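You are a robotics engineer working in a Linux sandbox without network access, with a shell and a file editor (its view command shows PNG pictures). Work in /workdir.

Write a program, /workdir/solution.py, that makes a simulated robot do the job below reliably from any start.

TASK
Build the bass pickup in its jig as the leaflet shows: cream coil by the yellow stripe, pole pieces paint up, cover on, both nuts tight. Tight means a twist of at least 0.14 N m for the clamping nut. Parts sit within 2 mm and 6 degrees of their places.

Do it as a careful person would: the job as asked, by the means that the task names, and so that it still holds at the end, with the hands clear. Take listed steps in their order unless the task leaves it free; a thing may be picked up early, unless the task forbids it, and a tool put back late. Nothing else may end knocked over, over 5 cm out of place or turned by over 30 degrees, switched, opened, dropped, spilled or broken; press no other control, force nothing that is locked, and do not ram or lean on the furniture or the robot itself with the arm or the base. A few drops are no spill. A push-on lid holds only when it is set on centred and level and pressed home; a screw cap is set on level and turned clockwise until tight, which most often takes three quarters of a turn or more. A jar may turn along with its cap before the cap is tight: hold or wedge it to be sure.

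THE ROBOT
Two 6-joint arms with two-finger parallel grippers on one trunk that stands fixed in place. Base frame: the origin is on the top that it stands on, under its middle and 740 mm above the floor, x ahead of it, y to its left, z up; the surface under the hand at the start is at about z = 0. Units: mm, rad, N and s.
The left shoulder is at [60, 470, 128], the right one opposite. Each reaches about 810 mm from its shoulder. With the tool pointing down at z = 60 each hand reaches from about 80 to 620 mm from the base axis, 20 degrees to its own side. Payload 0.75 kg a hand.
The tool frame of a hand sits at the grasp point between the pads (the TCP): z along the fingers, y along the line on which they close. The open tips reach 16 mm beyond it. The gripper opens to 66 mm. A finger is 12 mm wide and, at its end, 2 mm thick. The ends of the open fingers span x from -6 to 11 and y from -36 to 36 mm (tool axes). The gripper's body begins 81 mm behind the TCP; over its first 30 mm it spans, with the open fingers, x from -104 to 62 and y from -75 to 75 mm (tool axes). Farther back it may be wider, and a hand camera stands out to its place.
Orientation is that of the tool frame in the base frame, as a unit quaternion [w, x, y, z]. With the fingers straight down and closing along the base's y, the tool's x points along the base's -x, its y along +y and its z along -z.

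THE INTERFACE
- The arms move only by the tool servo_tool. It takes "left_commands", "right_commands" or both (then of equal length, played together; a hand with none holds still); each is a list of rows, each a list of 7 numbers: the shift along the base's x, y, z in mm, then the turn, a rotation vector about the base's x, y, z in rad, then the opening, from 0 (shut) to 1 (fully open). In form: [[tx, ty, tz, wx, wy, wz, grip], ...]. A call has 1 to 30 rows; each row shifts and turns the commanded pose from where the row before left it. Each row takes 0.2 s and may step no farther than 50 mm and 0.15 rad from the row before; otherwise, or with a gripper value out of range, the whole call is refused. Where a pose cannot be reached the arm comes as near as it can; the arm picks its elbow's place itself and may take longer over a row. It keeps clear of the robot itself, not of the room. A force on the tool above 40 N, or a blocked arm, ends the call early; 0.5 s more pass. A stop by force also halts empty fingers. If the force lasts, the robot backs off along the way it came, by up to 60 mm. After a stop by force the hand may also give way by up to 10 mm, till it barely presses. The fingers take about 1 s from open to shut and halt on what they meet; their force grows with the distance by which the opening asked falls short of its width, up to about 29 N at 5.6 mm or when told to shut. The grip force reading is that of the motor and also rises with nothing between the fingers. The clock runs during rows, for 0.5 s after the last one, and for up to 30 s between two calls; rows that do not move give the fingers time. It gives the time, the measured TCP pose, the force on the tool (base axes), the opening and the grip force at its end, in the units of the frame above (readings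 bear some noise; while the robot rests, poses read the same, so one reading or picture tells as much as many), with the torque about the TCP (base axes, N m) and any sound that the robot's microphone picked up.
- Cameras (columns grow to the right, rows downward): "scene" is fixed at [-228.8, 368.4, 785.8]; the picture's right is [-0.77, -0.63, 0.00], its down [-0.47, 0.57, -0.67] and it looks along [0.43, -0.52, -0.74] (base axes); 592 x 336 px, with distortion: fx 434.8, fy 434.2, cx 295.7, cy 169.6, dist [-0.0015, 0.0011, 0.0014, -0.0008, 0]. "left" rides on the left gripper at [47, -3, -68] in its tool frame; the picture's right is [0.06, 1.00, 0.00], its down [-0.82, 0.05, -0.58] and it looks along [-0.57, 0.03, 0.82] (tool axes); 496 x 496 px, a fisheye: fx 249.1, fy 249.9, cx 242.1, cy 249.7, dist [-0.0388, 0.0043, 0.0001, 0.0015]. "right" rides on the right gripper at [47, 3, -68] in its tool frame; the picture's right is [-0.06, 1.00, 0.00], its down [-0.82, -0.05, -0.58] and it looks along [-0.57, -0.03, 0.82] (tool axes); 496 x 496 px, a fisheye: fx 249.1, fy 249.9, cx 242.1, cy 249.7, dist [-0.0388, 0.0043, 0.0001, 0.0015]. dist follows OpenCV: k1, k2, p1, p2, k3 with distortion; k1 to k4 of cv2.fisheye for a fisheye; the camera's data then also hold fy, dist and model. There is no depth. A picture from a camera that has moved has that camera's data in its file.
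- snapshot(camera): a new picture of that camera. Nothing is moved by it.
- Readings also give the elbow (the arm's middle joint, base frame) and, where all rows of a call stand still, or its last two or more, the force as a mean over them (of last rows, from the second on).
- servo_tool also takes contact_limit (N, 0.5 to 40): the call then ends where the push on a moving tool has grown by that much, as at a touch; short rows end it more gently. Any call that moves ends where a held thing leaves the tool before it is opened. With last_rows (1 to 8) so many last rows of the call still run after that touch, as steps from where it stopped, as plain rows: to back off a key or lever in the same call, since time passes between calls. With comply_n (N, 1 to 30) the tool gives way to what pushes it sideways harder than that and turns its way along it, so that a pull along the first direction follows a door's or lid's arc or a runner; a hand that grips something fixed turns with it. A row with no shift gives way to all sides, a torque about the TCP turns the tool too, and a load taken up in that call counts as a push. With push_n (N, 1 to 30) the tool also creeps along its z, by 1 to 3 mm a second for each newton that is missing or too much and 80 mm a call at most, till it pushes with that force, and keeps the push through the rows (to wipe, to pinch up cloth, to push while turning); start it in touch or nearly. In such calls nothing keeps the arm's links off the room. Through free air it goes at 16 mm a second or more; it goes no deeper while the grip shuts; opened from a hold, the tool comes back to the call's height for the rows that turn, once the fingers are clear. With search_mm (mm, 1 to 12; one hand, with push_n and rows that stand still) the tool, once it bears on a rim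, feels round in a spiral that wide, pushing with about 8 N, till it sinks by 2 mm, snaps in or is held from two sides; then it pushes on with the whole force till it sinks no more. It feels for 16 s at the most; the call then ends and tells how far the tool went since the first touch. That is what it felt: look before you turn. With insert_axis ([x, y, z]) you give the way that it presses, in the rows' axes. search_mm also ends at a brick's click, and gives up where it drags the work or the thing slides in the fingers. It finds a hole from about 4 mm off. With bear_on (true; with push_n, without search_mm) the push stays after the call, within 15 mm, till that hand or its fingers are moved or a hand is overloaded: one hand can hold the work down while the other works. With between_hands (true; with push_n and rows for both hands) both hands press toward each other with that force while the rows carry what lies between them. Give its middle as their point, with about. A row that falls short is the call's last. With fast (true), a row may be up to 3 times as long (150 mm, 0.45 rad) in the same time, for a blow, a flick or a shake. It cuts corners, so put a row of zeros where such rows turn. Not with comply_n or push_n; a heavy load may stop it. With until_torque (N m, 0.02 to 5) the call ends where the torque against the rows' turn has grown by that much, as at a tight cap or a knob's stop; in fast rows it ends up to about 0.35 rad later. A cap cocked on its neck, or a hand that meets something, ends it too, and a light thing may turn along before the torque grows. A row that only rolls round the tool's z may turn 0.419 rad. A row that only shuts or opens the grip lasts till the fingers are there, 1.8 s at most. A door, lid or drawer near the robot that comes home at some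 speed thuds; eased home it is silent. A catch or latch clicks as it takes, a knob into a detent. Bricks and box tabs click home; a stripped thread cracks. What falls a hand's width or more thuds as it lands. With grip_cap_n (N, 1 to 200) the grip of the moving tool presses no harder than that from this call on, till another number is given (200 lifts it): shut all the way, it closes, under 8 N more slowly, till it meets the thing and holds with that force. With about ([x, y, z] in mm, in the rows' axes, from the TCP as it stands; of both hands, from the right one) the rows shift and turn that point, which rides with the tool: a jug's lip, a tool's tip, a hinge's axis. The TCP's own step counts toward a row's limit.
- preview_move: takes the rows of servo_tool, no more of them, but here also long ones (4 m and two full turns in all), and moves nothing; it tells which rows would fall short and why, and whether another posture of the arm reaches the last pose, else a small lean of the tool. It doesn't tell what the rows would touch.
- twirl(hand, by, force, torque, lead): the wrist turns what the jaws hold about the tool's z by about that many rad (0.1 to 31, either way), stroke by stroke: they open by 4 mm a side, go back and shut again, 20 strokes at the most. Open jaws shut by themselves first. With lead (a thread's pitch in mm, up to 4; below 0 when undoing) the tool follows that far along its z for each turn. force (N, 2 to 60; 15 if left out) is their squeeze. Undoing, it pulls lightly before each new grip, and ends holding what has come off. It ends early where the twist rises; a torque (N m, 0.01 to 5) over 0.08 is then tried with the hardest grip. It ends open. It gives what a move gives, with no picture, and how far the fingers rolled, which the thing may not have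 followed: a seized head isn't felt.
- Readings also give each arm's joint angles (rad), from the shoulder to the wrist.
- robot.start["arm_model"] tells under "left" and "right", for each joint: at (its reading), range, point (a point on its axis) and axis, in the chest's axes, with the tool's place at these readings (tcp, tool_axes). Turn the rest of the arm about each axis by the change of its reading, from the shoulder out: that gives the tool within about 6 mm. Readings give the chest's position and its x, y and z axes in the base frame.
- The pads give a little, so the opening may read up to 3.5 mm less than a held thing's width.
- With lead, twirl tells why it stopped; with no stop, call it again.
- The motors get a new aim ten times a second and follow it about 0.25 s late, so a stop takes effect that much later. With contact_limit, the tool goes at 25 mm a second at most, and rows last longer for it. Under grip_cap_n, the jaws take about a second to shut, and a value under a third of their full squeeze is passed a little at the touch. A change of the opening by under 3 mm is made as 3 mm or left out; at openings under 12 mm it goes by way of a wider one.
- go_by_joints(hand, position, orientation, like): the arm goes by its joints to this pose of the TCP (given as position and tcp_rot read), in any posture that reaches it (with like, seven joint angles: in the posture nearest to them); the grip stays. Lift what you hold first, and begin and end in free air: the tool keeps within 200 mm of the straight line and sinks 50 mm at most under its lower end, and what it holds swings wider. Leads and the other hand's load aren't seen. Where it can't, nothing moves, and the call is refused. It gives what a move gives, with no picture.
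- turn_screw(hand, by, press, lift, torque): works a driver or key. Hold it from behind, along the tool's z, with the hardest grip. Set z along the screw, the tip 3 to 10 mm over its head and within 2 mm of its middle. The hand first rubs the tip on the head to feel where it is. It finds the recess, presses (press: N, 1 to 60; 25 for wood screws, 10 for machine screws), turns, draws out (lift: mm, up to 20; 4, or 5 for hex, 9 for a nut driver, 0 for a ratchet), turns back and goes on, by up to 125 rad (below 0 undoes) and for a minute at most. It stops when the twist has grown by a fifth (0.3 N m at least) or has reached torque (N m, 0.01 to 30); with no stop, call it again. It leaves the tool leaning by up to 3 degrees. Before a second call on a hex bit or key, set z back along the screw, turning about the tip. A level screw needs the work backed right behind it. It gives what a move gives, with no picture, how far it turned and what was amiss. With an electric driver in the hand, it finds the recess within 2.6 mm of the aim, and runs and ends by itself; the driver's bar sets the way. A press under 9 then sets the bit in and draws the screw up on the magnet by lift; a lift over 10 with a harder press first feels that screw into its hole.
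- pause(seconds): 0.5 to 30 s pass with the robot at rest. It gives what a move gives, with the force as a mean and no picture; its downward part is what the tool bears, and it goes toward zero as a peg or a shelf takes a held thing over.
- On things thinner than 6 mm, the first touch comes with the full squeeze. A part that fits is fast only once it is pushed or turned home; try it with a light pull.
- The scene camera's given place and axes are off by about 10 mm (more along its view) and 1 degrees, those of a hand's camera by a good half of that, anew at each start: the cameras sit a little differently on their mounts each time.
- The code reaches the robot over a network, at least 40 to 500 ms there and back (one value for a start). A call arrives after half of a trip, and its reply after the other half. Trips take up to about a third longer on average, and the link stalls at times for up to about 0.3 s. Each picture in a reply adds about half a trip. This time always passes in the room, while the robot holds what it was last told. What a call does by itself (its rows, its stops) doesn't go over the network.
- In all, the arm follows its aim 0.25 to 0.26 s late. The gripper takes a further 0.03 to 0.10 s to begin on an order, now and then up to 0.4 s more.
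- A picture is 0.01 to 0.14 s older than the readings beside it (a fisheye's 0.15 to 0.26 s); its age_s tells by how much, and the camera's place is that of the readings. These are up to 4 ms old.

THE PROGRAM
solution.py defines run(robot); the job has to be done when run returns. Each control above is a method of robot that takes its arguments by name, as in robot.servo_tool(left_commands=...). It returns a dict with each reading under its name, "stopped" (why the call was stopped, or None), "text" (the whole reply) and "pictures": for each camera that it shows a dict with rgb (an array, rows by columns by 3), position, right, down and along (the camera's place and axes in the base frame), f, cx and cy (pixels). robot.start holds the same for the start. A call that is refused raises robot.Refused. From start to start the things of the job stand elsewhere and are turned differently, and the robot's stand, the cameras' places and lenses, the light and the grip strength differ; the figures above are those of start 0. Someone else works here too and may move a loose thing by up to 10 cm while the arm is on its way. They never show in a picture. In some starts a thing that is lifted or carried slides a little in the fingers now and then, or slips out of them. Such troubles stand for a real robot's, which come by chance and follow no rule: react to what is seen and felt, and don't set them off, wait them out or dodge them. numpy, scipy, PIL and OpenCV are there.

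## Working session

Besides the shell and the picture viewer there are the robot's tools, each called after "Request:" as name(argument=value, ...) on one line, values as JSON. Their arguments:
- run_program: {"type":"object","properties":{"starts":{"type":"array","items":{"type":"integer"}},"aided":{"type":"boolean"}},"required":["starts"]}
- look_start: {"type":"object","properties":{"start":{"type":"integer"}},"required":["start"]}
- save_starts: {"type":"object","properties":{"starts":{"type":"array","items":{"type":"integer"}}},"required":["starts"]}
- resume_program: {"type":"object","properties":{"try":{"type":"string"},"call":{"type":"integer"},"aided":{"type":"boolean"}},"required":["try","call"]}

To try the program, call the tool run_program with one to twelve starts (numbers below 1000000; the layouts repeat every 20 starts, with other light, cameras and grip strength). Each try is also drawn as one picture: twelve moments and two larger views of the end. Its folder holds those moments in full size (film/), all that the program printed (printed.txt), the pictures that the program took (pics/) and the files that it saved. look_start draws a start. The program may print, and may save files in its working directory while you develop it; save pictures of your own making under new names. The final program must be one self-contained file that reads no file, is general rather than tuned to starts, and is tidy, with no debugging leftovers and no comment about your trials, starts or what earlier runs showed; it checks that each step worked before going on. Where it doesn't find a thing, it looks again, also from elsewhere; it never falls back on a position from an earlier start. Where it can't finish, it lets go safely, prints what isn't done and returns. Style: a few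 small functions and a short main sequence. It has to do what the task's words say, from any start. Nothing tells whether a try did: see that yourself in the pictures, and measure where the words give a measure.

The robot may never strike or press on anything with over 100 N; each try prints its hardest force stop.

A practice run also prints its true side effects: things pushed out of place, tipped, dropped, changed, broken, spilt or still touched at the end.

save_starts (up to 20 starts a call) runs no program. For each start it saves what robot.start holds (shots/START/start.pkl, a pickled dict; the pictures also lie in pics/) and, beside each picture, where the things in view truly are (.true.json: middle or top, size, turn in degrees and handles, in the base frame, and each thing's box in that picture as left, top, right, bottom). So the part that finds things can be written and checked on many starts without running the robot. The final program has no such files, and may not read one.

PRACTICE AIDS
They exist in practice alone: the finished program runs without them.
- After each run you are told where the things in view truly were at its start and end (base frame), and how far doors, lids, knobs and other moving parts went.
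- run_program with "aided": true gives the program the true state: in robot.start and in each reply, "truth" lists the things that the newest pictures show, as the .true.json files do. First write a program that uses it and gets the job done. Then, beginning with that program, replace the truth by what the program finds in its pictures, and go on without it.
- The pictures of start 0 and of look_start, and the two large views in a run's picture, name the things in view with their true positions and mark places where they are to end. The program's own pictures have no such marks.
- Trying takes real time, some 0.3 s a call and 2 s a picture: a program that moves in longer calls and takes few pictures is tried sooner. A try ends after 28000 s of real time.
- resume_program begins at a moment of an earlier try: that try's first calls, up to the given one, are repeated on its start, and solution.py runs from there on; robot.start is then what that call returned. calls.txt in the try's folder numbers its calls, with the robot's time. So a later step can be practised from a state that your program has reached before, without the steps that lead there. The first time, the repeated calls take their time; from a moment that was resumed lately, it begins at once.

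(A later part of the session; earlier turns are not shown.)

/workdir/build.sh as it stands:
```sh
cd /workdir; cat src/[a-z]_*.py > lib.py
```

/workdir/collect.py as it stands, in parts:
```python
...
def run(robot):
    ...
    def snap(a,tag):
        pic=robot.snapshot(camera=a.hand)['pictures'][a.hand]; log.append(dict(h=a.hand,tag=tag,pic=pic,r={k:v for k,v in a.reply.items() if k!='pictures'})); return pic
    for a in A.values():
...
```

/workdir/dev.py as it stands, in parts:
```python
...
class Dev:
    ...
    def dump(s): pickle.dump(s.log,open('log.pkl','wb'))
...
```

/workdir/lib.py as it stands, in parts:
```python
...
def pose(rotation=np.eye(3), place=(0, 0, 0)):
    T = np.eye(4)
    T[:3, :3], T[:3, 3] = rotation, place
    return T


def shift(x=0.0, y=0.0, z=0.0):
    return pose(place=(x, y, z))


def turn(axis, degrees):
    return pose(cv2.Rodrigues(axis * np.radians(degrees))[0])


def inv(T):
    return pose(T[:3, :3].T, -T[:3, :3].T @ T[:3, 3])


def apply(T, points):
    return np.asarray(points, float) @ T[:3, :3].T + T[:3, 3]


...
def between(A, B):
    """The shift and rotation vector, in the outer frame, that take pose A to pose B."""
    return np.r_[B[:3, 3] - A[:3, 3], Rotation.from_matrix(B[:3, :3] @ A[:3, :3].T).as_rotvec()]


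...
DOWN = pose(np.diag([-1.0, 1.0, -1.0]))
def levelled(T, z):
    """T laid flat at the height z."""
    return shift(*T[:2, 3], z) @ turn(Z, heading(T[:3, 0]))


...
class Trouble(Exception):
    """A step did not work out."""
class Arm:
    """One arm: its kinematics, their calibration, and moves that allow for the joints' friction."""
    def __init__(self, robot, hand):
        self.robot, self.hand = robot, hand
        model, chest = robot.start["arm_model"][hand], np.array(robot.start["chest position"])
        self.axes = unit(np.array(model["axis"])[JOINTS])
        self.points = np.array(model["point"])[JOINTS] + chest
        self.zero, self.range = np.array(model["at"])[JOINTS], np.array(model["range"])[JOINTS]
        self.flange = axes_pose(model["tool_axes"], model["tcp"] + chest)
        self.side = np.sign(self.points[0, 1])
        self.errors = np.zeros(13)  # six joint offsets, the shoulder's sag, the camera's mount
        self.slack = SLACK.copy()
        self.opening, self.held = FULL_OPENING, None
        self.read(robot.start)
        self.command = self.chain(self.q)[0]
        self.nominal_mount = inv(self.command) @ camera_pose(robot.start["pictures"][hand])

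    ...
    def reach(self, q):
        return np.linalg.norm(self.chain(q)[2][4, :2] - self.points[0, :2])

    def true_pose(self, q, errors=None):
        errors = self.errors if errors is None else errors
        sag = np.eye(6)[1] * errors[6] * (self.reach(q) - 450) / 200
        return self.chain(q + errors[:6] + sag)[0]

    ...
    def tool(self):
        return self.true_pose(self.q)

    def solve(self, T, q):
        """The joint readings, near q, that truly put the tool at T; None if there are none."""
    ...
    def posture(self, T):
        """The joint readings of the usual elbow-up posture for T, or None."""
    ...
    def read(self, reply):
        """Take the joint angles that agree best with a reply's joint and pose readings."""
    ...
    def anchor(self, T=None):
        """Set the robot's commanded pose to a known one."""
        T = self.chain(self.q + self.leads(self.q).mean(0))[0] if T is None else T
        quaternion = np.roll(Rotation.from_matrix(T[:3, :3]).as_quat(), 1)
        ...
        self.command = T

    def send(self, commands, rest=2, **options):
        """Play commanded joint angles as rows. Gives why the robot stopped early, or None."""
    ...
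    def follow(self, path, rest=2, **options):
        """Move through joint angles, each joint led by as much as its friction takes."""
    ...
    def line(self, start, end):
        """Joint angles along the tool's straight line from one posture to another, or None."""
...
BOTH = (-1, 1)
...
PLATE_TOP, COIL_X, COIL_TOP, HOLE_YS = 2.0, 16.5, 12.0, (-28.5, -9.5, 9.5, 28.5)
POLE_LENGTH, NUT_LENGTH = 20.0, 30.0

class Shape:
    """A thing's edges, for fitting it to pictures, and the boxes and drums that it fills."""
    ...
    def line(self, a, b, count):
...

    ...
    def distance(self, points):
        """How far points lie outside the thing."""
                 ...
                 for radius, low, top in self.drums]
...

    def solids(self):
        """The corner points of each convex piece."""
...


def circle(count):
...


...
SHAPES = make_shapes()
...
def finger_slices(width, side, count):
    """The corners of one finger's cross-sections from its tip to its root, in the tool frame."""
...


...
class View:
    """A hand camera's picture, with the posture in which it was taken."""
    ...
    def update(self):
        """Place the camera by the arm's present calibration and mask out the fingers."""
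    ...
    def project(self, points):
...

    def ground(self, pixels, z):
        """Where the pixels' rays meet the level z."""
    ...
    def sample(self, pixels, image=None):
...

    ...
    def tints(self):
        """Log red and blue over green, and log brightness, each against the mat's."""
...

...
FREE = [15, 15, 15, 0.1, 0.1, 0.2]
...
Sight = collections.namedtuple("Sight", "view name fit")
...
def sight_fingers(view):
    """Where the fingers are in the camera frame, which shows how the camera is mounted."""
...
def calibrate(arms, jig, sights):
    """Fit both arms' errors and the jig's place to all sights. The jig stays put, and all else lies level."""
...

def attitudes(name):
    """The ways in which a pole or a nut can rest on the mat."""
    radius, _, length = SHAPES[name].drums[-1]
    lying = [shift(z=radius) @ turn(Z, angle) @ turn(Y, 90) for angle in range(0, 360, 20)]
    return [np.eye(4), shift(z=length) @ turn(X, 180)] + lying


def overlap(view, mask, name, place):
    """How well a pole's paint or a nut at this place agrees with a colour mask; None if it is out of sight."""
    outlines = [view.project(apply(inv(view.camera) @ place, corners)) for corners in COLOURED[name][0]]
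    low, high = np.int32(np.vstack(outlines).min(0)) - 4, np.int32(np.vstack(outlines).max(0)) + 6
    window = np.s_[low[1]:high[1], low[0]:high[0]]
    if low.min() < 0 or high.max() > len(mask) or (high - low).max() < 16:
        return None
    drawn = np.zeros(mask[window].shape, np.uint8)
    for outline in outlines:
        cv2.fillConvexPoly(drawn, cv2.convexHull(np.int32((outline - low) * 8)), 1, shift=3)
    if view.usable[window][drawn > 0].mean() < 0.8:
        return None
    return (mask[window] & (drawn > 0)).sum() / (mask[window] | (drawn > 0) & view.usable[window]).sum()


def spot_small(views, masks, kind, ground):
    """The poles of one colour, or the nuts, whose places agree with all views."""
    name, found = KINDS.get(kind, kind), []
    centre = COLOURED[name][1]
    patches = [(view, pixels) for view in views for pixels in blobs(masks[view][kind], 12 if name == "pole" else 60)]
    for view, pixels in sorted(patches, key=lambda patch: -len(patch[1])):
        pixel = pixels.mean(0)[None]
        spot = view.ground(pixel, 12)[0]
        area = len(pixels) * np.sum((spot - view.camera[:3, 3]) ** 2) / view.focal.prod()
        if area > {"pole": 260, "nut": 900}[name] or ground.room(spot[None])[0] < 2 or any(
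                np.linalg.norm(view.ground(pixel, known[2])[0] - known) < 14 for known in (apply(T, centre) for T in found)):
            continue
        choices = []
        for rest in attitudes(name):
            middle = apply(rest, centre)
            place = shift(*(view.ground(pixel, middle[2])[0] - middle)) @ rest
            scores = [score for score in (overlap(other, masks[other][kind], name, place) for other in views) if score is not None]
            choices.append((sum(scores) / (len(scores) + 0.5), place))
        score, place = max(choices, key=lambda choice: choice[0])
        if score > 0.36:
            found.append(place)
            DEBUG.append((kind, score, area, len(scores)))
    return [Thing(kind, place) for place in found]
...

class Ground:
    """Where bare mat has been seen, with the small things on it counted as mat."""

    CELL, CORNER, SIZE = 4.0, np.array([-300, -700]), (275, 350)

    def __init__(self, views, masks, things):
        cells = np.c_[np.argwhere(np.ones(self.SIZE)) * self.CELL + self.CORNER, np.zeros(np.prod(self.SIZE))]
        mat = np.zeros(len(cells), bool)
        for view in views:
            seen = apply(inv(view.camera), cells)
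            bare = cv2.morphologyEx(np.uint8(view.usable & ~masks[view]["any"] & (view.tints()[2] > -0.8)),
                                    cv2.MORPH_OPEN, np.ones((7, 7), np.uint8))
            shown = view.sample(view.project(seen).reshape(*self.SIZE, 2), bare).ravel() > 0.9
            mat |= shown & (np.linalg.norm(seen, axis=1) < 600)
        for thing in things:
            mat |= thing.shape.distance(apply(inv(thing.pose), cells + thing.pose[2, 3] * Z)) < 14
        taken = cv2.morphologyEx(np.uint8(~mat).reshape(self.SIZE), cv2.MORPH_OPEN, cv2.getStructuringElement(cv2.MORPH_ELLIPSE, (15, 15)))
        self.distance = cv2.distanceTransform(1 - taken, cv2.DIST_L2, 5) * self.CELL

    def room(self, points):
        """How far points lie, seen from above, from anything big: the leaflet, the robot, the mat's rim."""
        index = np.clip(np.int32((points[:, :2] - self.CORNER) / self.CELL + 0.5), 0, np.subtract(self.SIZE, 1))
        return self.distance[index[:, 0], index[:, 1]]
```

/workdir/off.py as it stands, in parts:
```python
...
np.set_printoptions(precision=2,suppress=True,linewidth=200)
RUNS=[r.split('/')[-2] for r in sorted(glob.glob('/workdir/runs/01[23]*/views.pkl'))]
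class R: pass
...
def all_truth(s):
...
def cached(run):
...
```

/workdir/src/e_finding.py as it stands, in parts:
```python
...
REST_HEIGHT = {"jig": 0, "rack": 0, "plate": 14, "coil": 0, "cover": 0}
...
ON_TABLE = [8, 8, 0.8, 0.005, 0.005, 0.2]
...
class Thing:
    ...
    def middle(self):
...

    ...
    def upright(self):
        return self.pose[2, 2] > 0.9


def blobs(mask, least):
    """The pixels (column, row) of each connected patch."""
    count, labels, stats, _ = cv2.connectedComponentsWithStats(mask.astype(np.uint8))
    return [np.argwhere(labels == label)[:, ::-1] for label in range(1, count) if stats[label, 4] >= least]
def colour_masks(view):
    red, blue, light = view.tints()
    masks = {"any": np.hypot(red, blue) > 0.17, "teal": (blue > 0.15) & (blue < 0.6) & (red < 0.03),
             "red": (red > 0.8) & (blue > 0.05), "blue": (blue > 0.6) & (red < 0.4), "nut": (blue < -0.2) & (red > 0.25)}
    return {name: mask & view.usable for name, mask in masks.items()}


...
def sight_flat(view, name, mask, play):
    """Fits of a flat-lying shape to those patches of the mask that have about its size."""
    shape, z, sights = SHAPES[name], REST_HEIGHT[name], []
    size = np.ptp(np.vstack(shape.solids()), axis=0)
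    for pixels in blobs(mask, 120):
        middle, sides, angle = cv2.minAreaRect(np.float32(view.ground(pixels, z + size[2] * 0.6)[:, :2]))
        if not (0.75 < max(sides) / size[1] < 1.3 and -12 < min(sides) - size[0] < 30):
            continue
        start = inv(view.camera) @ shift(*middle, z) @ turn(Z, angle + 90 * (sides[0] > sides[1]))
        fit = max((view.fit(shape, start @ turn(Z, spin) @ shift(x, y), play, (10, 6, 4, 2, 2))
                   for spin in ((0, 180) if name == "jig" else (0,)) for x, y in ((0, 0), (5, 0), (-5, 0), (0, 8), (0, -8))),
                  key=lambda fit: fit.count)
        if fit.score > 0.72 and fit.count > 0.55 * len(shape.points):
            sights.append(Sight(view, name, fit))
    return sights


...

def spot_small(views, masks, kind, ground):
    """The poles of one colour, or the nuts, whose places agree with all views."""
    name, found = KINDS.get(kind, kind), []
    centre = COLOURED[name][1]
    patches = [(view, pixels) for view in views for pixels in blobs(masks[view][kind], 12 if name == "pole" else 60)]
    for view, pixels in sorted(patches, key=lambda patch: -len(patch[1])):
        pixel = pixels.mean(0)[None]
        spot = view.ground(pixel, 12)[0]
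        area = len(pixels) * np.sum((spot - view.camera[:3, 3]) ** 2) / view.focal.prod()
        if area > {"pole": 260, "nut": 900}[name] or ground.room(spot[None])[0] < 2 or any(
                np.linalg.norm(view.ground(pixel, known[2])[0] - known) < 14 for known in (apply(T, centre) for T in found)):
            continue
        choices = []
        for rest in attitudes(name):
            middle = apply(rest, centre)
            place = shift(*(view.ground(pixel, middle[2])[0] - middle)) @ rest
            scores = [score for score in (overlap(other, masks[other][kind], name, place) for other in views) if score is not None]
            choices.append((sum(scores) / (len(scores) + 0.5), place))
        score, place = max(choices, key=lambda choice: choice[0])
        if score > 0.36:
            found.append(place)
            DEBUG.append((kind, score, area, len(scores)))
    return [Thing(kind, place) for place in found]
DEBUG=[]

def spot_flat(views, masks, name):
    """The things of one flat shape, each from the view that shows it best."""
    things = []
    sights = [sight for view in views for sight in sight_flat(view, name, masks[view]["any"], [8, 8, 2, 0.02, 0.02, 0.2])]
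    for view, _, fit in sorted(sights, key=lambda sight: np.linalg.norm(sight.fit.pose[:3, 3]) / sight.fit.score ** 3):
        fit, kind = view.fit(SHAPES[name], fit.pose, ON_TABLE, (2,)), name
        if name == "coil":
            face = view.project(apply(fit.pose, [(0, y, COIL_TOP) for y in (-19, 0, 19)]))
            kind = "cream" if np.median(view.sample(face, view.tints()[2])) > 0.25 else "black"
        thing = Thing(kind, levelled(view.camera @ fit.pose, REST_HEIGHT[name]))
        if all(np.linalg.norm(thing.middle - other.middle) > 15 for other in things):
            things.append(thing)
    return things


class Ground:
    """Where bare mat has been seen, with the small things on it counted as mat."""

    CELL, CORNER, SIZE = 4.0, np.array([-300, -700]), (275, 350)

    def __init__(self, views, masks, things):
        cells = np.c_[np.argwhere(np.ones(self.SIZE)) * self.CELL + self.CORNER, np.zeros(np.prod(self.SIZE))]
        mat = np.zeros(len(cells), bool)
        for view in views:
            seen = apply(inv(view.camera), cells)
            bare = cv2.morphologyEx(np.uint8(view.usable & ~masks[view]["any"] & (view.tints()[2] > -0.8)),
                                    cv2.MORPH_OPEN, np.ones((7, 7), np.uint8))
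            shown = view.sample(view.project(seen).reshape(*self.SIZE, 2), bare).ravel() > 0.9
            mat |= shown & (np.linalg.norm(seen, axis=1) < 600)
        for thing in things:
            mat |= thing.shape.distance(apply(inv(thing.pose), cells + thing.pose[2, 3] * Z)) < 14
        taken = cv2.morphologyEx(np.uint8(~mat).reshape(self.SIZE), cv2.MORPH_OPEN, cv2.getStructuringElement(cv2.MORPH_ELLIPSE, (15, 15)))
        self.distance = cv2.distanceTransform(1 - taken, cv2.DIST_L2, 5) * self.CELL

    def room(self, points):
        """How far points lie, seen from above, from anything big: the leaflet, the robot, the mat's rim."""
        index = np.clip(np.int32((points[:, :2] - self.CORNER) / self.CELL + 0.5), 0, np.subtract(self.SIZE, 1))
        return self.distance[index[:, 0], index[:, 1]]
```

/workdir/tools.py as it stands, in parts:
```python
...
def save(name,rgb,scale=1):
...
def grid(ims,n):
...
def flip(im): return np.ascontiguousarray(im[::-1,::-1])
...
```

```bash
cd /workdir && python - <<'E'
s=open('src/e_finding.py').read()
s=s.replace('''"teal": (blue > 0.15) & (blue < 0.6) & (red < 0.03),
             "red": (red > 0.8) & (blue > 0.05), "blue": (blue > 0.6) & (red < 0.4), "nut": (blue < -0.2) & (red > 0.25)}''','''"teal": (blue > 0.1) & (blue < 0.35) & (red < -0.05),
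             "red": (red > 0.58) & (blue > -0.15), "blue": (blue > 0.34) & (red < 0.15), "nut": (blue < -0.22) & (red > 0.15)}''')
s=s.replace("-12 < min(sides) - size[0] < 30","-10 < min(sides) - size[0] < 10 + size[2]")
a=s.index('def spot_flat'); b=s.index('class Ground')
s=s[:a]+'''def spot_flat(views, masks):
    """The rack, the baseplate, the coils and the cover, each from the view that shows it best."""
    things = []
    sights = [sight for view in views for name in ("rack", "plate", "cover", "coil")
              for sight in sight_flat(view, name, masks[view]["any"], [8, 8, 2, 0.02, 0.02, 0.2])]
    for view, name, fit in sorted(sights, key=lambda sight: np.linalg.norm(sight.fit.pose[:3, 3]) / sight.fit.score ** 4):
        fit, kind = view.fit(SHAPES[name], fit.pose, ON_TABLE, (2,)), name
        if name == "coil":
            face = view.project(apply(fit.pose, [(0, y, COIL_TOP) for y in (-19, 0, 19)]))
            kind = "cream" if np.median(view.sample(face, view.tints()[2])) > 0.25 else "black"
        thing = Thing(kind, levelled(view.camera @ fit.pose, REST_HEIGHT[name]))
        if not any(other.covers(thing.middle, 5) for other in things):
            things.append(thing)
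    return things


'''+s[b:]
s=s.replace('''        return self.pose[2, 2] > 0.9
''','''        return self.pose[2, 2] > 0.9

    def covers(self, point, margin):
        """Whether a point lies over or under the thing."""
        return self.shape.distance(apply(inv(self.pose), [[*point[:2], self.pose[2, 3] + 1]]))[0] < margin
''')
s=s.replace('def spot_small(views, masks, kind, ground):','def spot_small(views, masks, kind, ground, flat):')
s=s.replace('''        if score > 0.36:
            found.append(place)''','''        under = [thing.name for thing in flat if thing.covers(apply(place, centre), 1)]
        if score > 0.36 and under in ([], ["rack"]):
            found.append(place)''')
open('src/e_finding.py','w').write(s)
E
sh build.sh
cat > t.py <<'E'
from off import *
import time
ims=[]
for run in RUNS:
    A,V,jig=cached(run); t=time.time(); M={v:colour_masks(v) for v in V}
    F=[jig]+spot_flat(V,M); G=Ground(V,M,F); t1=time.time(); lib.DEBUG.clear()
    S=[x for k in ('red','blue','nut') for x in spot_small(V,M,k,G,F)]
    TT=all_truth(int(run[9:])); off=[t for t in TT if t['name']=='pickup baseplate'][0]['centre']-[f for f in F if f.kind=='plate'][0].middle; off[2]=0
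    print(run,[f.kind for f in F[1:]],round(t1-t,1),round(time.time()-t1,1))
    o=[]
    for s,d in zip(S,lib.DEBUG):
        t=min(TT,key=lambda t:np.linalg.norm(t['centre']-s.middle-off)); e=t['centre']-s.middle-off
        o.append(f"{s.kind[0]}{'S' if s.upright else 'L'}{t['tilt']} {np.linalg.norm(e[:2]):.0f} {d[1]:.2f}"+(f" {s.middle.round()}" if np.linalg.norm(e)>12 else ''))
    print('    ',' | '.join(o))
    im=cv2.cvtColor(np.uint8(np.where(G.distance>0,np.minimum(G.distance+80,255),0)),cv2.COLOR_GRAY2RGB)
    for s in F+S: cv2.circle(im,tuple(np.int32((s.middle[:2]-G.CORNER)/4)[::-1].tolist()),2,(255,0,0),-1)
    ims.append(flip(im))
save('a',grid(ims,3),1.2)
E
OMP_NUM_THREADS=1 python t.py
```

```text
012_start22 ['cream', 'rack', 'cover', 'plate', 'black'] 7.9 2.5
     rS0 0 0.72 | rS0 0 0.66 | rS0 40 0.60 [ 29. -77.  10.] | rS0 2 0.79 | bS0 1 0.79 | bS0 27 0.58 [  20. -145.   10.] | bS0 1 0.71 | bS0 69 0.51 [  11. -206.   10.] | nL90 3 0.78 | nL90 0 0.81
012_start23 ['cover', 'cream', 'black', 'rack', 'plate'] 6.9 2.8
     rS0 2 0.76 | rS0 2 0.76 | rS0 2 0.76 | rS0 209 0.41 [ -61. -235.   10.] | bS0 2 0.73 | bS0 2 0.77 | bS0 145 0.56 [ -13. -360.   10.] | nL90 1 0.73 | nL90 2 0.76
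013_start26 ['cream', 'rack', 'plate', 'black', 'cover'] 7.1 2.6
     rL90 8 0.73 | rS0 7 0.74 | rS0 9 0.44 | rS0 9 0.68 | bS0 6 0.77 | bS0 4 0.80 | bS0 8 0.68 | bS0 10 0.47 | nS0 13 0.68 [ 441. -159.   15.] | nL90 10 0.69
013_start27 ['cream', 'plate', 'rack', 'cover', 'black'] 6.7 3.0
     rS0 5 0.76 | rS0 5 0.69 | rS0 7 0.38 | rS0 7 0.42 | bS0 4 0.80 | bS0 5 0.37 | bS0 6 0.39 | bS0 7 0.36 | nL90 4 0.75 | nL90 7 0.80
013_start29 ['cream', 'rack', 'black', 'cover', 'plate'] 6.2 2.1
     rS0 2 0.39 | rS0 0 0.43 | rS0 1 0.58 | rS0 1 0.39 | bS0 1 0.74 | bS0 1 0.78 | bS0 2 0.55 | bS0 2 0.66 | nL90 1 0.74 | nL90 2 0.71 | nL90 20 0.43 [ 251. -126.   11.]
013_start30 ['cream', 'black', 'rack', 'plate', 'cover'] 6.8 3.1
     rS0 1 0.58 | rS0 2 0.65 | rS0 1 0.50 | rS0 51 0.39 [   1. -239.   10.] | bS0 1 0.74 | bS0 1 0.74 | bS0 3 0.63 | bS0 0 0.65 | nL90 3 0.70 | nL90 3 0.79
013_start34 ['cream', 'rack', 'plate', 'cover', 'black'] 6.4 2.7
     rS0 1 0.69 | rS0 1 0.71 | rS0 1 0.36 | rS0 1 0.65 | bS0 2 0.80 | bS0 2 0.75 | bS0 2 0.72 | nL90 2 0.74 | nL90 1 0.79
013_start36 ['cream', 'rack', 'plate', 'cover', 'black'] 6.5 3.3
     rS0 3 0.71 | rS0 5 0.68 | rS0 49 0.61 [  95. -158.   10.] | rS0 47 0.65 [ 104. -198.   10.] | bS0 3 0.73 | bL90 15 0.63 [ 159. -298.    5.] | bS0 4 0.68 | bS0 5 0.71 | nL90 3 0.80 | nL90 4 0.80
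013_start38 ['cream', 'black', 'rack', 'cover', 'plate'] 6.3 2.3
     rS0 3 0.73 | rS0 3 0.60 | rS0 4 0.77 | rS0 6 0.39 | bL90 3 0.73 | bS0 33 0.68 [  29. -127.   10.] | bS0 6 0.46 | bS0 6 0.50 | nL90 4 0.73 | nL90 3 0.82
```

View /workdir/tmp/a.png

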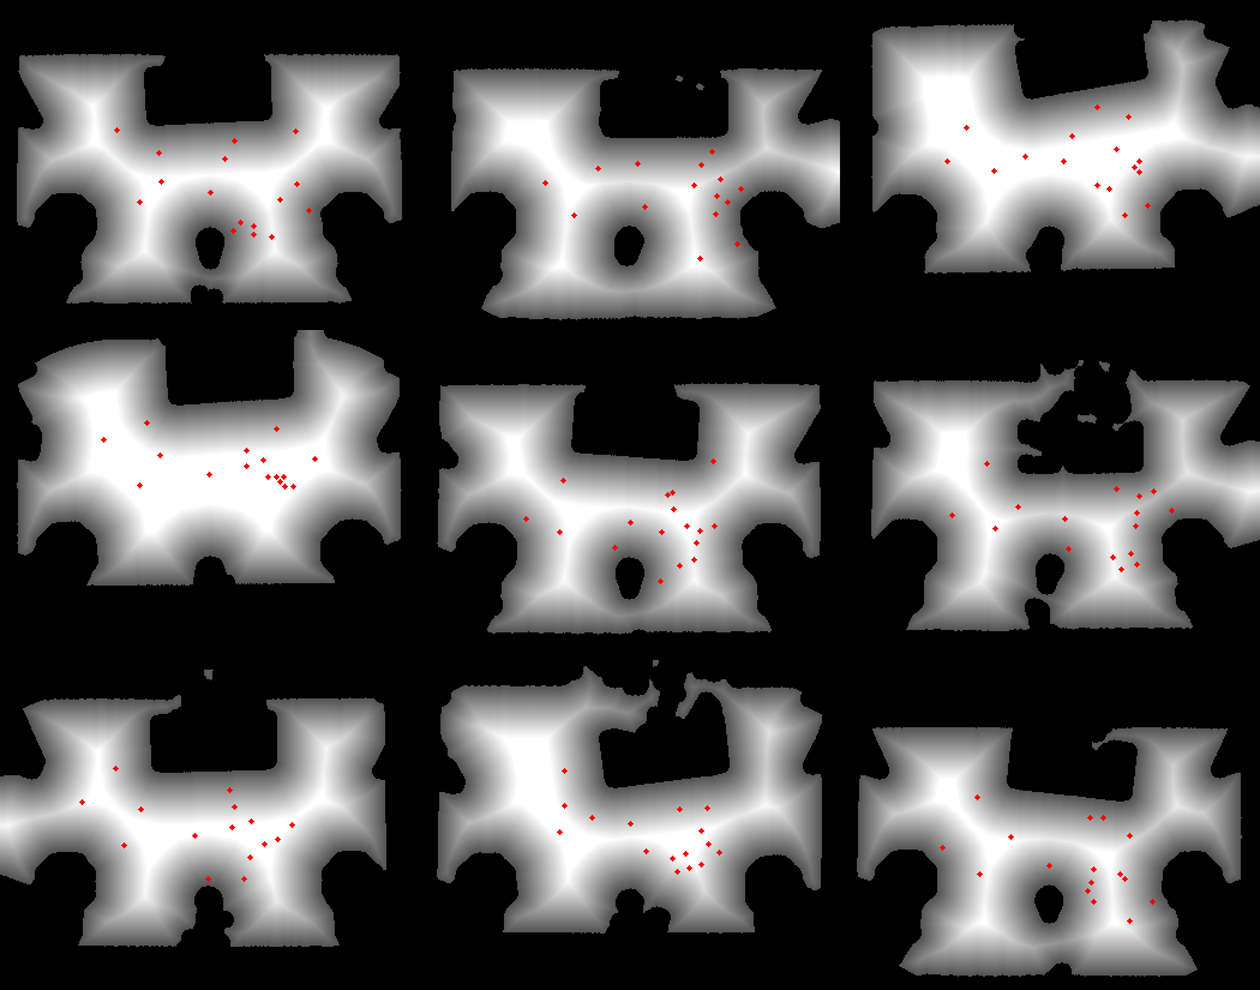

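```bash
cd /workdir && python - <<'E'
s=open('src/e_finding.py').read()
a=s.index('def attitudes'); b=s.index('def overlap')
s=s[:a]+'''def lying(name, angle):
    """A pole or a nut on its side, with its middle over the origin and its top end toward the angle."""
    radius, _, length = SHAPES[name].drums[-1]
    return shift(z=radius) @ turn(Z, angle) @ turn(Y, 90) @ shift(z=-length / 2)


def attitudes(name):
    """The ways in which a pole or a nut can rest, and on what."""
    rests = [np.eye(4), shift(z=SHAPES[name].drums[-1][2]) @ turn(X, 180)] + [lying(name, angle) for angle in range(0, 360, 20)]
    return [(rest, []) for rest in rests] + [(shift(z=RACK_FLOOR), ["rack"])] * (name == "pole")


'''+s[b:]
a=s.index('        choices = []'); b=s.index('def spot_flat')
s=s[:a]+'''        choices = [(0, None)]
        for rest, support in attitudes(name):
            middle = apply(rest, centre)
            middle = view.ground(pixel, middle[2])[0]
            if [thing.name for thing in flat if thing.covers(middle, 1)] == support:
                place = shift(*(middle - apply(rest, centre))) @ rest
                scores = [overlap(other, masks[other][kind], name, place) for other in views]
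                scores = sorted((score for score in scores if score is not None), reverse=True)
                count = max(2, round(0.6 * len(scores)))
                choices.append((sum(scores[:count]) / count, place))
        score, place = max(choices, key=lambda choice: choice[0])
        if score > 0.45 and all(np.linalg.norm(apply(place, centre) - apply(T, centre)) > 2.4 * SHAPES[name].drums[-1][0] for T in found):
            found.append(place)
    return [Thing(kind, place) for place in found]


'''+s[b:]
s=s.replace("            middle = apply(rest, centre)\n            middle = view.ground(pixel, middle[2])[0]","            middle = view.ground(pixel, apply(rest, centre)[2])[0]")
a=s.index('class Ground')
s=s[:a]+'''class Ground:
    """A map of what stands ahead of the robot and is too big to be a part: the leaflet and the mat's rim."""

    CELL, CORNER, SIZE = 4.0, np.array([180, -700]), (150, 350)

    def __init__(self):
        self.cells = np.c_[np.argwhere(np.ones(self.SIZE)) * self.CELL + self.CORNER, np.zeros(np.prod(self.SIZE))]
        self.open, self.distance = self.cells[:, 0] < 200, None

    def add(self, views, masks, things):
        for view in views:
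            seen = apply(inv(view.camera), self.cells)
            bare = cv2.morphologyEx(np.uint8(view.usable & ~masks[view]["any"] & (view.tints()[2] > -0.8)),
                                    cv2.MORPH_OPEN, np.ones((7, 7), np.uint8))
            shown = view.sample(view.project(seen).reshape(*self.SIZE, 2), bare).ravel() > 0.9
            self.open |= shown & (np.linalg.norm(seen, axis=1) < 600)
        for thing in things:
            self.open |= thing.shape.distance(apply(inv(thing.pose), self.cells + thing.pose[2, 3] * Z)) < 14
        taken = cv2.morphologyEx(np.uint8(~self.open).reshape(self.SIZE), cv2.MORPH_OPEN,
                                 cv2.getStructuringElement(cv2.MORPH_ELLIPSE, (15, 15)))
        self.distance = self.CELL * (cv2.distanceTransform(1 - taken, cv2.DIST_L2, 5) - cv2.distanceTransform(taken, cv2.DIST_L2, 5))

    def room(self, points):
        """How far points lie from those things, which lean back as the leaflet does."""
        feet = points[:, :2] - 0.45 * points[:, 2:] * [1, 0]
        index = np.int32(np.round((feet - self.CORNER) / self.CELL))
        inside = np.clip(index, 0, np.subtract(self.SIZE, 1))
        return self.distance[inside[:, 0], inside[:, 1]] + self.CELL * np.maximum(-index[:, 0], 0)
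'''
open('src/e_finding.py','w').write(s)
s=open('src/c_shapes.py').read()
s=s.replace("POLE_LENGTH, NUT_LENGTH = 20.0, 30.0","POLE_LENGTH, NUT_LENGTH, RACK_FLOOR = 20.0, 30.0, 4.0")
s+='''

def gripper_points(width):
    """Points that outline the gripper and the wrist, in the tool frame."""
    fingers = [finger_slices(width, side, 19).reshape(-1, 3) for side in BOTH]
    body = [(x, y, z) for x in np.linspace(-104, 62, 7) for y in np.linspace(-75, 75, 5) for z in (-81, -111)]
    camera = [(x, y, -62) for x in (40, 62) for y in (-18, 18)]
    return np.vstack(fingers + [body, camera] + [50 * circle(8) - depth * Z for depth in (160, 220)])


def robot_bodies(arms):
    """The camera mast and the arms' feet, as (shape, pose)."""
    foot, tube, base = Shape(), Shape(), Shape()
    foot.drums, tube.drums = [(50, 0, 44), (40, 44, 90)], [(26, 0, 600)]
    base.drums, base.boxes = [(104, 0, 22), (58, 0, 190)], [np.array([[-190, -50, 0], [0, 50, 60]])]
    return [(foot, np.eye(4)), (tube, shift(z=70) @ turn(Y, -16))] + [(base, shift(*arm.points[0, :2])) for arm in arms]
'''
open('src/c_shapes.py','w').write(s)
E
cat > src/f_bench.py <<'E'


# ------------------------------------------------------- the bench as a whole

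SURVEY = [(200, 380, 190, 0), (160, 230, 190, -100), (170, 230, 190, 170), (190, 230, 190, 0), (190, 60, 190, 0)]
FAR_SURVEY = [(330, 130, 170, 20), (350, 300, 170, -20)]
JIG_VIEWS = [(30, 110, 0, 0), (60, 110, -90, 0), (20, 110, -45, 15), (20, 110, 80, -15), (30, 120, 20, -20)]


class Bench:
    """Both arms and what is known of the things on the table."""

    def __init__(self, robot):
        self.robot, self.arms = robot, [Arm(robot, hand) for hand in ("left", "right")]
        self.bodies, self.ground, self.things, self.jig = robot_bodies(self.arms), Ground(), [], None

    def look(self, arm):
        return View(arm, self.robot.snapshot(camera=arm.hand)["pictures"][arm.hand])

    def margins(self, T, width, spare=None, load=None):
        """The gripper's distance at T from each obstacle, in units of the least that feels safe."""
        points = gripper_points(width)
        safe = 2 + 0.1 * (16 - points[:, 2])
        if load is not None:
            points, safe = np.vstack([points, load]), np.r_[safe, np.full(len(load), 3.0)]
        points = apply(T, points)
        gaps = [points[:, 2]] + [shape.distance(apply(inv(place), points)) for shape, place in self.bodies + [
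            (thing.shape, thing.pose) for thing in self.things
            if thing is not spare and np.linalg.norm(thing.pose[:3, 3] - T[:3, 3]) < 300]]
        if self.ground.distance is not None:
            gaps.append(self.ground.room(points))
        return (np.array(gaps) / safe).min(1)

    def cost(self, arm, T, width, spare):
        """How awkward a tool pose is; infinite if it touches something or is out of reach."""
        margins = self.margins(T, width, spare)
        q = arm.posture(T) if margins.min() > 0.4 else None
        if q is None:
            return np.inf
        strain = max(arm.reach(q) - 490, 0) / 20, max(0.6 - q[4], 0) * 6, max(abs(q[5]) - 2.5, 0) * 3, q[5] / 4
        return np.sum(np.maximum(3 - margins, 0) ** 2) + np.sum(np.square(strain))

    def routes(self, arm, goal):
        """Ways to the goal posture as lists of postures: up, across and down, the low and direct ones first."""
        start, end = arm.tool, arm.true_pose(goal)
        lowest = max(min(start[2, 3], 130), min(end[2, 3], 130))
        for height in (lowest, lowest + 25, lowest + 50, 200):
            over = [arm.solve(shift(z=max(height - T[2, 3], 0)) @ T, q) for T, q in ((start, arm.q), (end, goal))]
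            if any(q is None for q in over):
                continue
            yield [*over, goal]
            hub = [arm.solve(pose(arm.true_pose(q)[:3, :3], (220, arm.side * 220, height)), q) for q in over]
            if all(q is not None for q in hub):
                yield [over[0], *hub, over[1], goal]

    def travel(self, arm, T):
        """Take the tool, and what it holds, to T by a way that keeps clear of everything."""
        goal, best = arm.posture(T), (0.4, None)
        load = None if arm.held is None else apply(arm.grip, np.vstack(arm.held.shape.solids()))
        for route in self.routes(arm, goal) if goal is not None else ():
            legs = [arm.line(a, b) for a, b in zip([arm.q] + route, route)]
            if any(leg is None for leg in legs):
                continue
            margins = [np.array([self.margins(arm.true_pose(q), arm.opening, arm.held, load) for q in leg]) for leg in legs]
            across = min(m[:, 0].min() / 2 for m in margins[1:-1]), min(m[:-1, 1:].min(initial=9) for m in margins[1:-1])
            best = max(best, (min(across), legs), key=lambda option: option[0])
            if best[0] > 3:
                break
        if best[1] is None:
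            raise Trouble("no clear way leads to a pose")
        for leg in best[1]:
            if np.abs(leg[-1] - arm.q).max() > 0.012 and arm.follow(leg, rest=1):
                raise Trouble("the arm met something on its way")

    def park(self, arm):
        self.travel(arm, shift(230, arm.side * 400, 220) @ DOWN)

    def use(self, arm):
        """Get the other arm out of this one's way."""
        other = self.arms[1 - self.arms.index(arm)]
        if other.side * other.tool[1, 3] < 380 or other.tool[2, 3] < 190:
            self.park(other)

    def views(self, arm, poses):
        """Pictures from as many of the tool poses as can be reached safely."""
        self.use(arm)
        views = []
        for T in poses:
            if self.margins(T, arm.opening).min() > 1.5 and arm.posture(T) is not None:
                self.travel(arm, T)
                arm.send([], rest=3)
                views.append(self.look(arm))
        return views

    def survey(self, arm, stations, twist=0):
        return self.views(arm, [shift(x, arm.side * y, z) @ turn(Z, arm.side * angle + twist) @ DOWN for x, y, z, angle in stations])

    def take_stock(self, views):
        """Replace what is known of the loose things with what these views show."""
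        masks = {view: colour_masks(view) for view in views}
        fixed = [self.jig] + [thing for thing in self.things if thing.done]
        flat = [thing for thing in spot_flat(views, masks) if not self.jig.covers(thing.middle, 0)]
        self.ground.add(views, masks, fixed + flat)
        self.things = fixed + flat + [thing for kind in ("red", "blue", "nut")
                                      for thing in spot_small(views, masks, kind, self.ground, [self.jig] + flat)]

    def explore(self):
        """Find the jig, calibrate both arms on it and take stock of the parts."""
        for arm in self.arms:
            arm.anchor()
            arm.follow(arm.line(arm.q, arm.posture(shift(230, *arm.tool[1:3, 3]) @ DOWN)))
        views, sights = [], []
        for arm in self.arms:
            own = self.survey(arm, SURVEY)
            sights.append(max((sight_fingers(view) for view in own[-3:]), key=lambda sight: sight.fit.count))
            arm.errors[7:] = between(np.eye(4), inv(arm.nominal_mount @ sights[-1].fit.pose))
            for twist in (None, 40, -40):
                own += [] if twist is None else self.survey(arm, SURVEY, twist)
                seen = self.sight_jig(own)
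                if seen:
                    break
            else:
                raise Trouble("the jig is nowhere to be seen")
            best = max(seen, key=lambda sight: sight.fit.count)
            self.jig = Thing("jig", levelled(best.view.camera @ best.fit.pose, 0))
            x, y = self.jig.pose[:2, 3]
            close = self.views(arm, [shift(x, y + arm.side * side, z) @ turn(Z, arm.side * angle) @ turn(Y, -lean) @ DOWN
                                     for side, z, angle, lean in JIG_VIEWS])
            sights += seen + self.sight_jig(close)
            views += own + close
        calibrate(self.arms, self.jig, sights)
        for view in views:
            view.update()
        self.ground.add(views, {view: colour_masks(view) for view in views}, [self.jig])
        views += [view for arm in self.arms[::-1] for view in self.survey(arm, FAR_SURVEY)]
        for view in views:
            mask = colour_masks(view)["any"]
            sights += [Sight(view, name, view.fit(SHAPES[name], sight.fit.pose, FREE, (2,))) for name in ("rack", "plate", "cover")
                       for sight in sight_flat(view, name, mask, [8, 8, 3, 0.02, 0.02, 0.2]) if sight.fit.score > 0.82]
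        calibrate(self.arms, self.jig, sights)
        for view in views:
            view.update()
        self.take_stock(views)

    @staticmethod
    def sight_jig(views):
        for view in views:
            view.update()
        return [sight for view in views for sight in sight_flat(view, "jig", colour_masks(view)["teal"], FREE)]
E
sed -i 's/self.opening, self.held = FULL_OPENING, None/self.opening, self.held, self.grip = FULL_OPENING, None, None/' src/b_arm.py
sh build.sh
cat > harness.py <<'E'
import sys,time,pickle,os,copy; sys.path.insert(0,'/workdir')
import lib
from lib import *
np.set_printoptions(precision=2,suppress=True,linewidth=200)
class Proxy:
    def __init__(s,robot,n=0): s.robot=robot; s.start=robot.start; s.Refused=robot.Refused; s.n=n; s.truth=None; s.last=None
    def __getattr__(s,name):
        f=getattr(s.robot,name)
        def call(**k):
            r=f(**k); s.n+=1; s.truth=r.get('truth',s.truth)
            if r.get('stopped'): print(f'  [call {s.n}] {name} stopped:',r['stopped'][:150])
            if name=='snapshot': s.last=r
            return r
        return call
def checkpoint(b,name):
    r=b.robot; b.robot=None
    for a in b.arms: a.robot=None
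    pickle.dump((b,r.n),open(f'ck_{name}.pkl','wb')); b.robot=r
    for a in b.arms: a.robot=r
    print('checkpoint',name,'call',r.n)
def restore(robot,path):
    b,n=pickle.load(open('/workdir/runs/'+path,'rb')); b.robot=Proxy(robot,n)
    for a in b.arms: a.robot=b.robot
    for t in b.things: t.shape=SHAPES[t.name]
    return b
def describe(b): print(' '.join(f"{t.kind}{'' if t.upright else '~'}{t.middle[:2].round().astype(int).tolist()}".replace(' ','') for t in b.things))
E
cat > solution.py <<'E'
import sys; sys.path.insert(0,'/workdir')
from harness import *
def run(robot):
    t=time.time(); b=Bench(Proxy(robot)); b.explore(); describe(b); checkpoint(b,'explored'); print(time.time()-t)
E
```

```text
(no output)
```

Request:
run_program(starts=[0], aided=true)

```text
start 0: the program crashed; ended at 127 s after 76 calls; force stops 0; side effects: none; picture: runs/014_start0/film.png
truly, at the start (base frame, mm): pickup baseplate middle [233.0, 185.0, 18.0], turned -90.0 degrees; pickup coil middle [416.0, 22.0, 6.0], turned 140.0 degrees; pole piece middle [73.0, -230.0, 10.0], turned -43.0 degrees; pole piece middle [144.0, -315.0, 10.0], turned 14.0 degrees; pole piece middle [153.0, -176.0, 10.0], turned 116.0 degrees; pole piece middle [191.0, -347.0, 10.0], turned -127.0 degrees; pickup coil middle [317.0, 140.0, 6.0], turned 90.0 degrees; pole piece middle [173.0, -229.0, 10.0], turned 5.0 degrees; pole piece middle [222.0, -330.0, 14.0], turned -90.0 degrees; pole piece middle [205.0, -193.0, 10.0], turned 113.0 degrees; pole piece middle [114.0, -221.0, 10.0], turned 143.0 degrees; pickup cover middle [426.0, 152.0, 10.0], turned -117.0 degrees; clamping nut middle [379.0, -98.0, 11.0], turned -174.0 degrees; clamping nut middle [330.0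, -231.0, 11.0], turned 122.0 degrees; leaflet middle [602.0, -106.0, 133.0], turned -90.0 degrees
truly, at the end (base frame, mm): pickup baseplate middle [233.0, 185.0, 18.0], turned -90.0 degrees; pickup coil middle [416.0, 22.0, 6.0], turned 140.0 degrees; pole piece middle [73.0, -230.0, 10.0], turned -43.0 degrees; pole piece middle [144.0, -315.0, 10.0], turned 14.0 degrees; pole piece middle [153.0, -176.0, 10.0], turned 116.0 degrees; pole piece middle [191.0, -347.0, 10.0], turned -127.0 degrees; pickup coil middle [317.0, 140.0, 6.0], turned 90.0 degrees; pole piece middle [173.0, -229.0, 10.0], turned 5.0 degrees; pole piece middle [222.0, -330.0, 14.0], turned -90.0 degrees; pole piece middle [205.0, -193.0, 10.0], turned 113.0 degrees; pole piece middle [114.0, -221.0, 10.0], turned 143.0 degrees; pickup cover middle [426.0, 152.0, 10.0], turned -117.0 degrees; clamping nut middle [379.0, -98.0, 11.0], turned -174.0 degrees; clamping nut middle [330.0, -231.0, 11.0], turned 122.0 degrees; leaflet middle [602.0, -106.0, 133.0], turned -90.0 degrees
Traceback (most recent call last):
  File "solution.py", line 4, in run
    t=time.time(); b=Bench(Proxy(robot)); b.explore(); describe(b); checkpoint(b,'explored'); print(time.time()-t)
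                                          ~~~~~~~~~^^
  File "/workdir/lib.py", line 837, in explore
    views += [view for arm in self.arms[::-1] for view in self.survey(arm, FAR_SURVEY)]
                                                          ~~~~~~~~~~~^^^^^^^^^^^^^^^^^
  File "/workdir/lib.py", line 798, in survey
    return self.views(arm, [shift(x, arm.side * y, z) @ turn(Z, arm.side * angle + twist) @ DOWN for x, y, z, angle in stations])
           ~~~~~~~~~~^^^^^^^^^^^^^^^^^^^^^^^^^^^^^^^^^^^^^^^^^^^^^^^^^^^^^^^^^^^^^^^^^^^^^^^^^^^^^^^^^^^^^^^^^^^^^^^^^^^^^^^^^^^^
  File "/workdir/lib.py", line 788, in views
    self.use(arm)
    ~~~~~~~~^^^^^
  File "/workdir/lib.py", line 784, in use
    self.park(other)
    ~~~~~~~~~^^^^^^^
  File "/workdir/lib.py", line 778, in park
    self.travel(arm, shift(230, arm.side * 400, 220) @ DOWN)
    ~~~~~~~~~~~^^^^^^^^^^^^^^^^^^^^^^^^^^^^^^^^^^^^^^^^^^^^^
  File "/workdir/lib.py", line 772, in travel
    raise Trouble("no clear way leads to a pose")
lib.Trouble: no clear way leads to a pose
```

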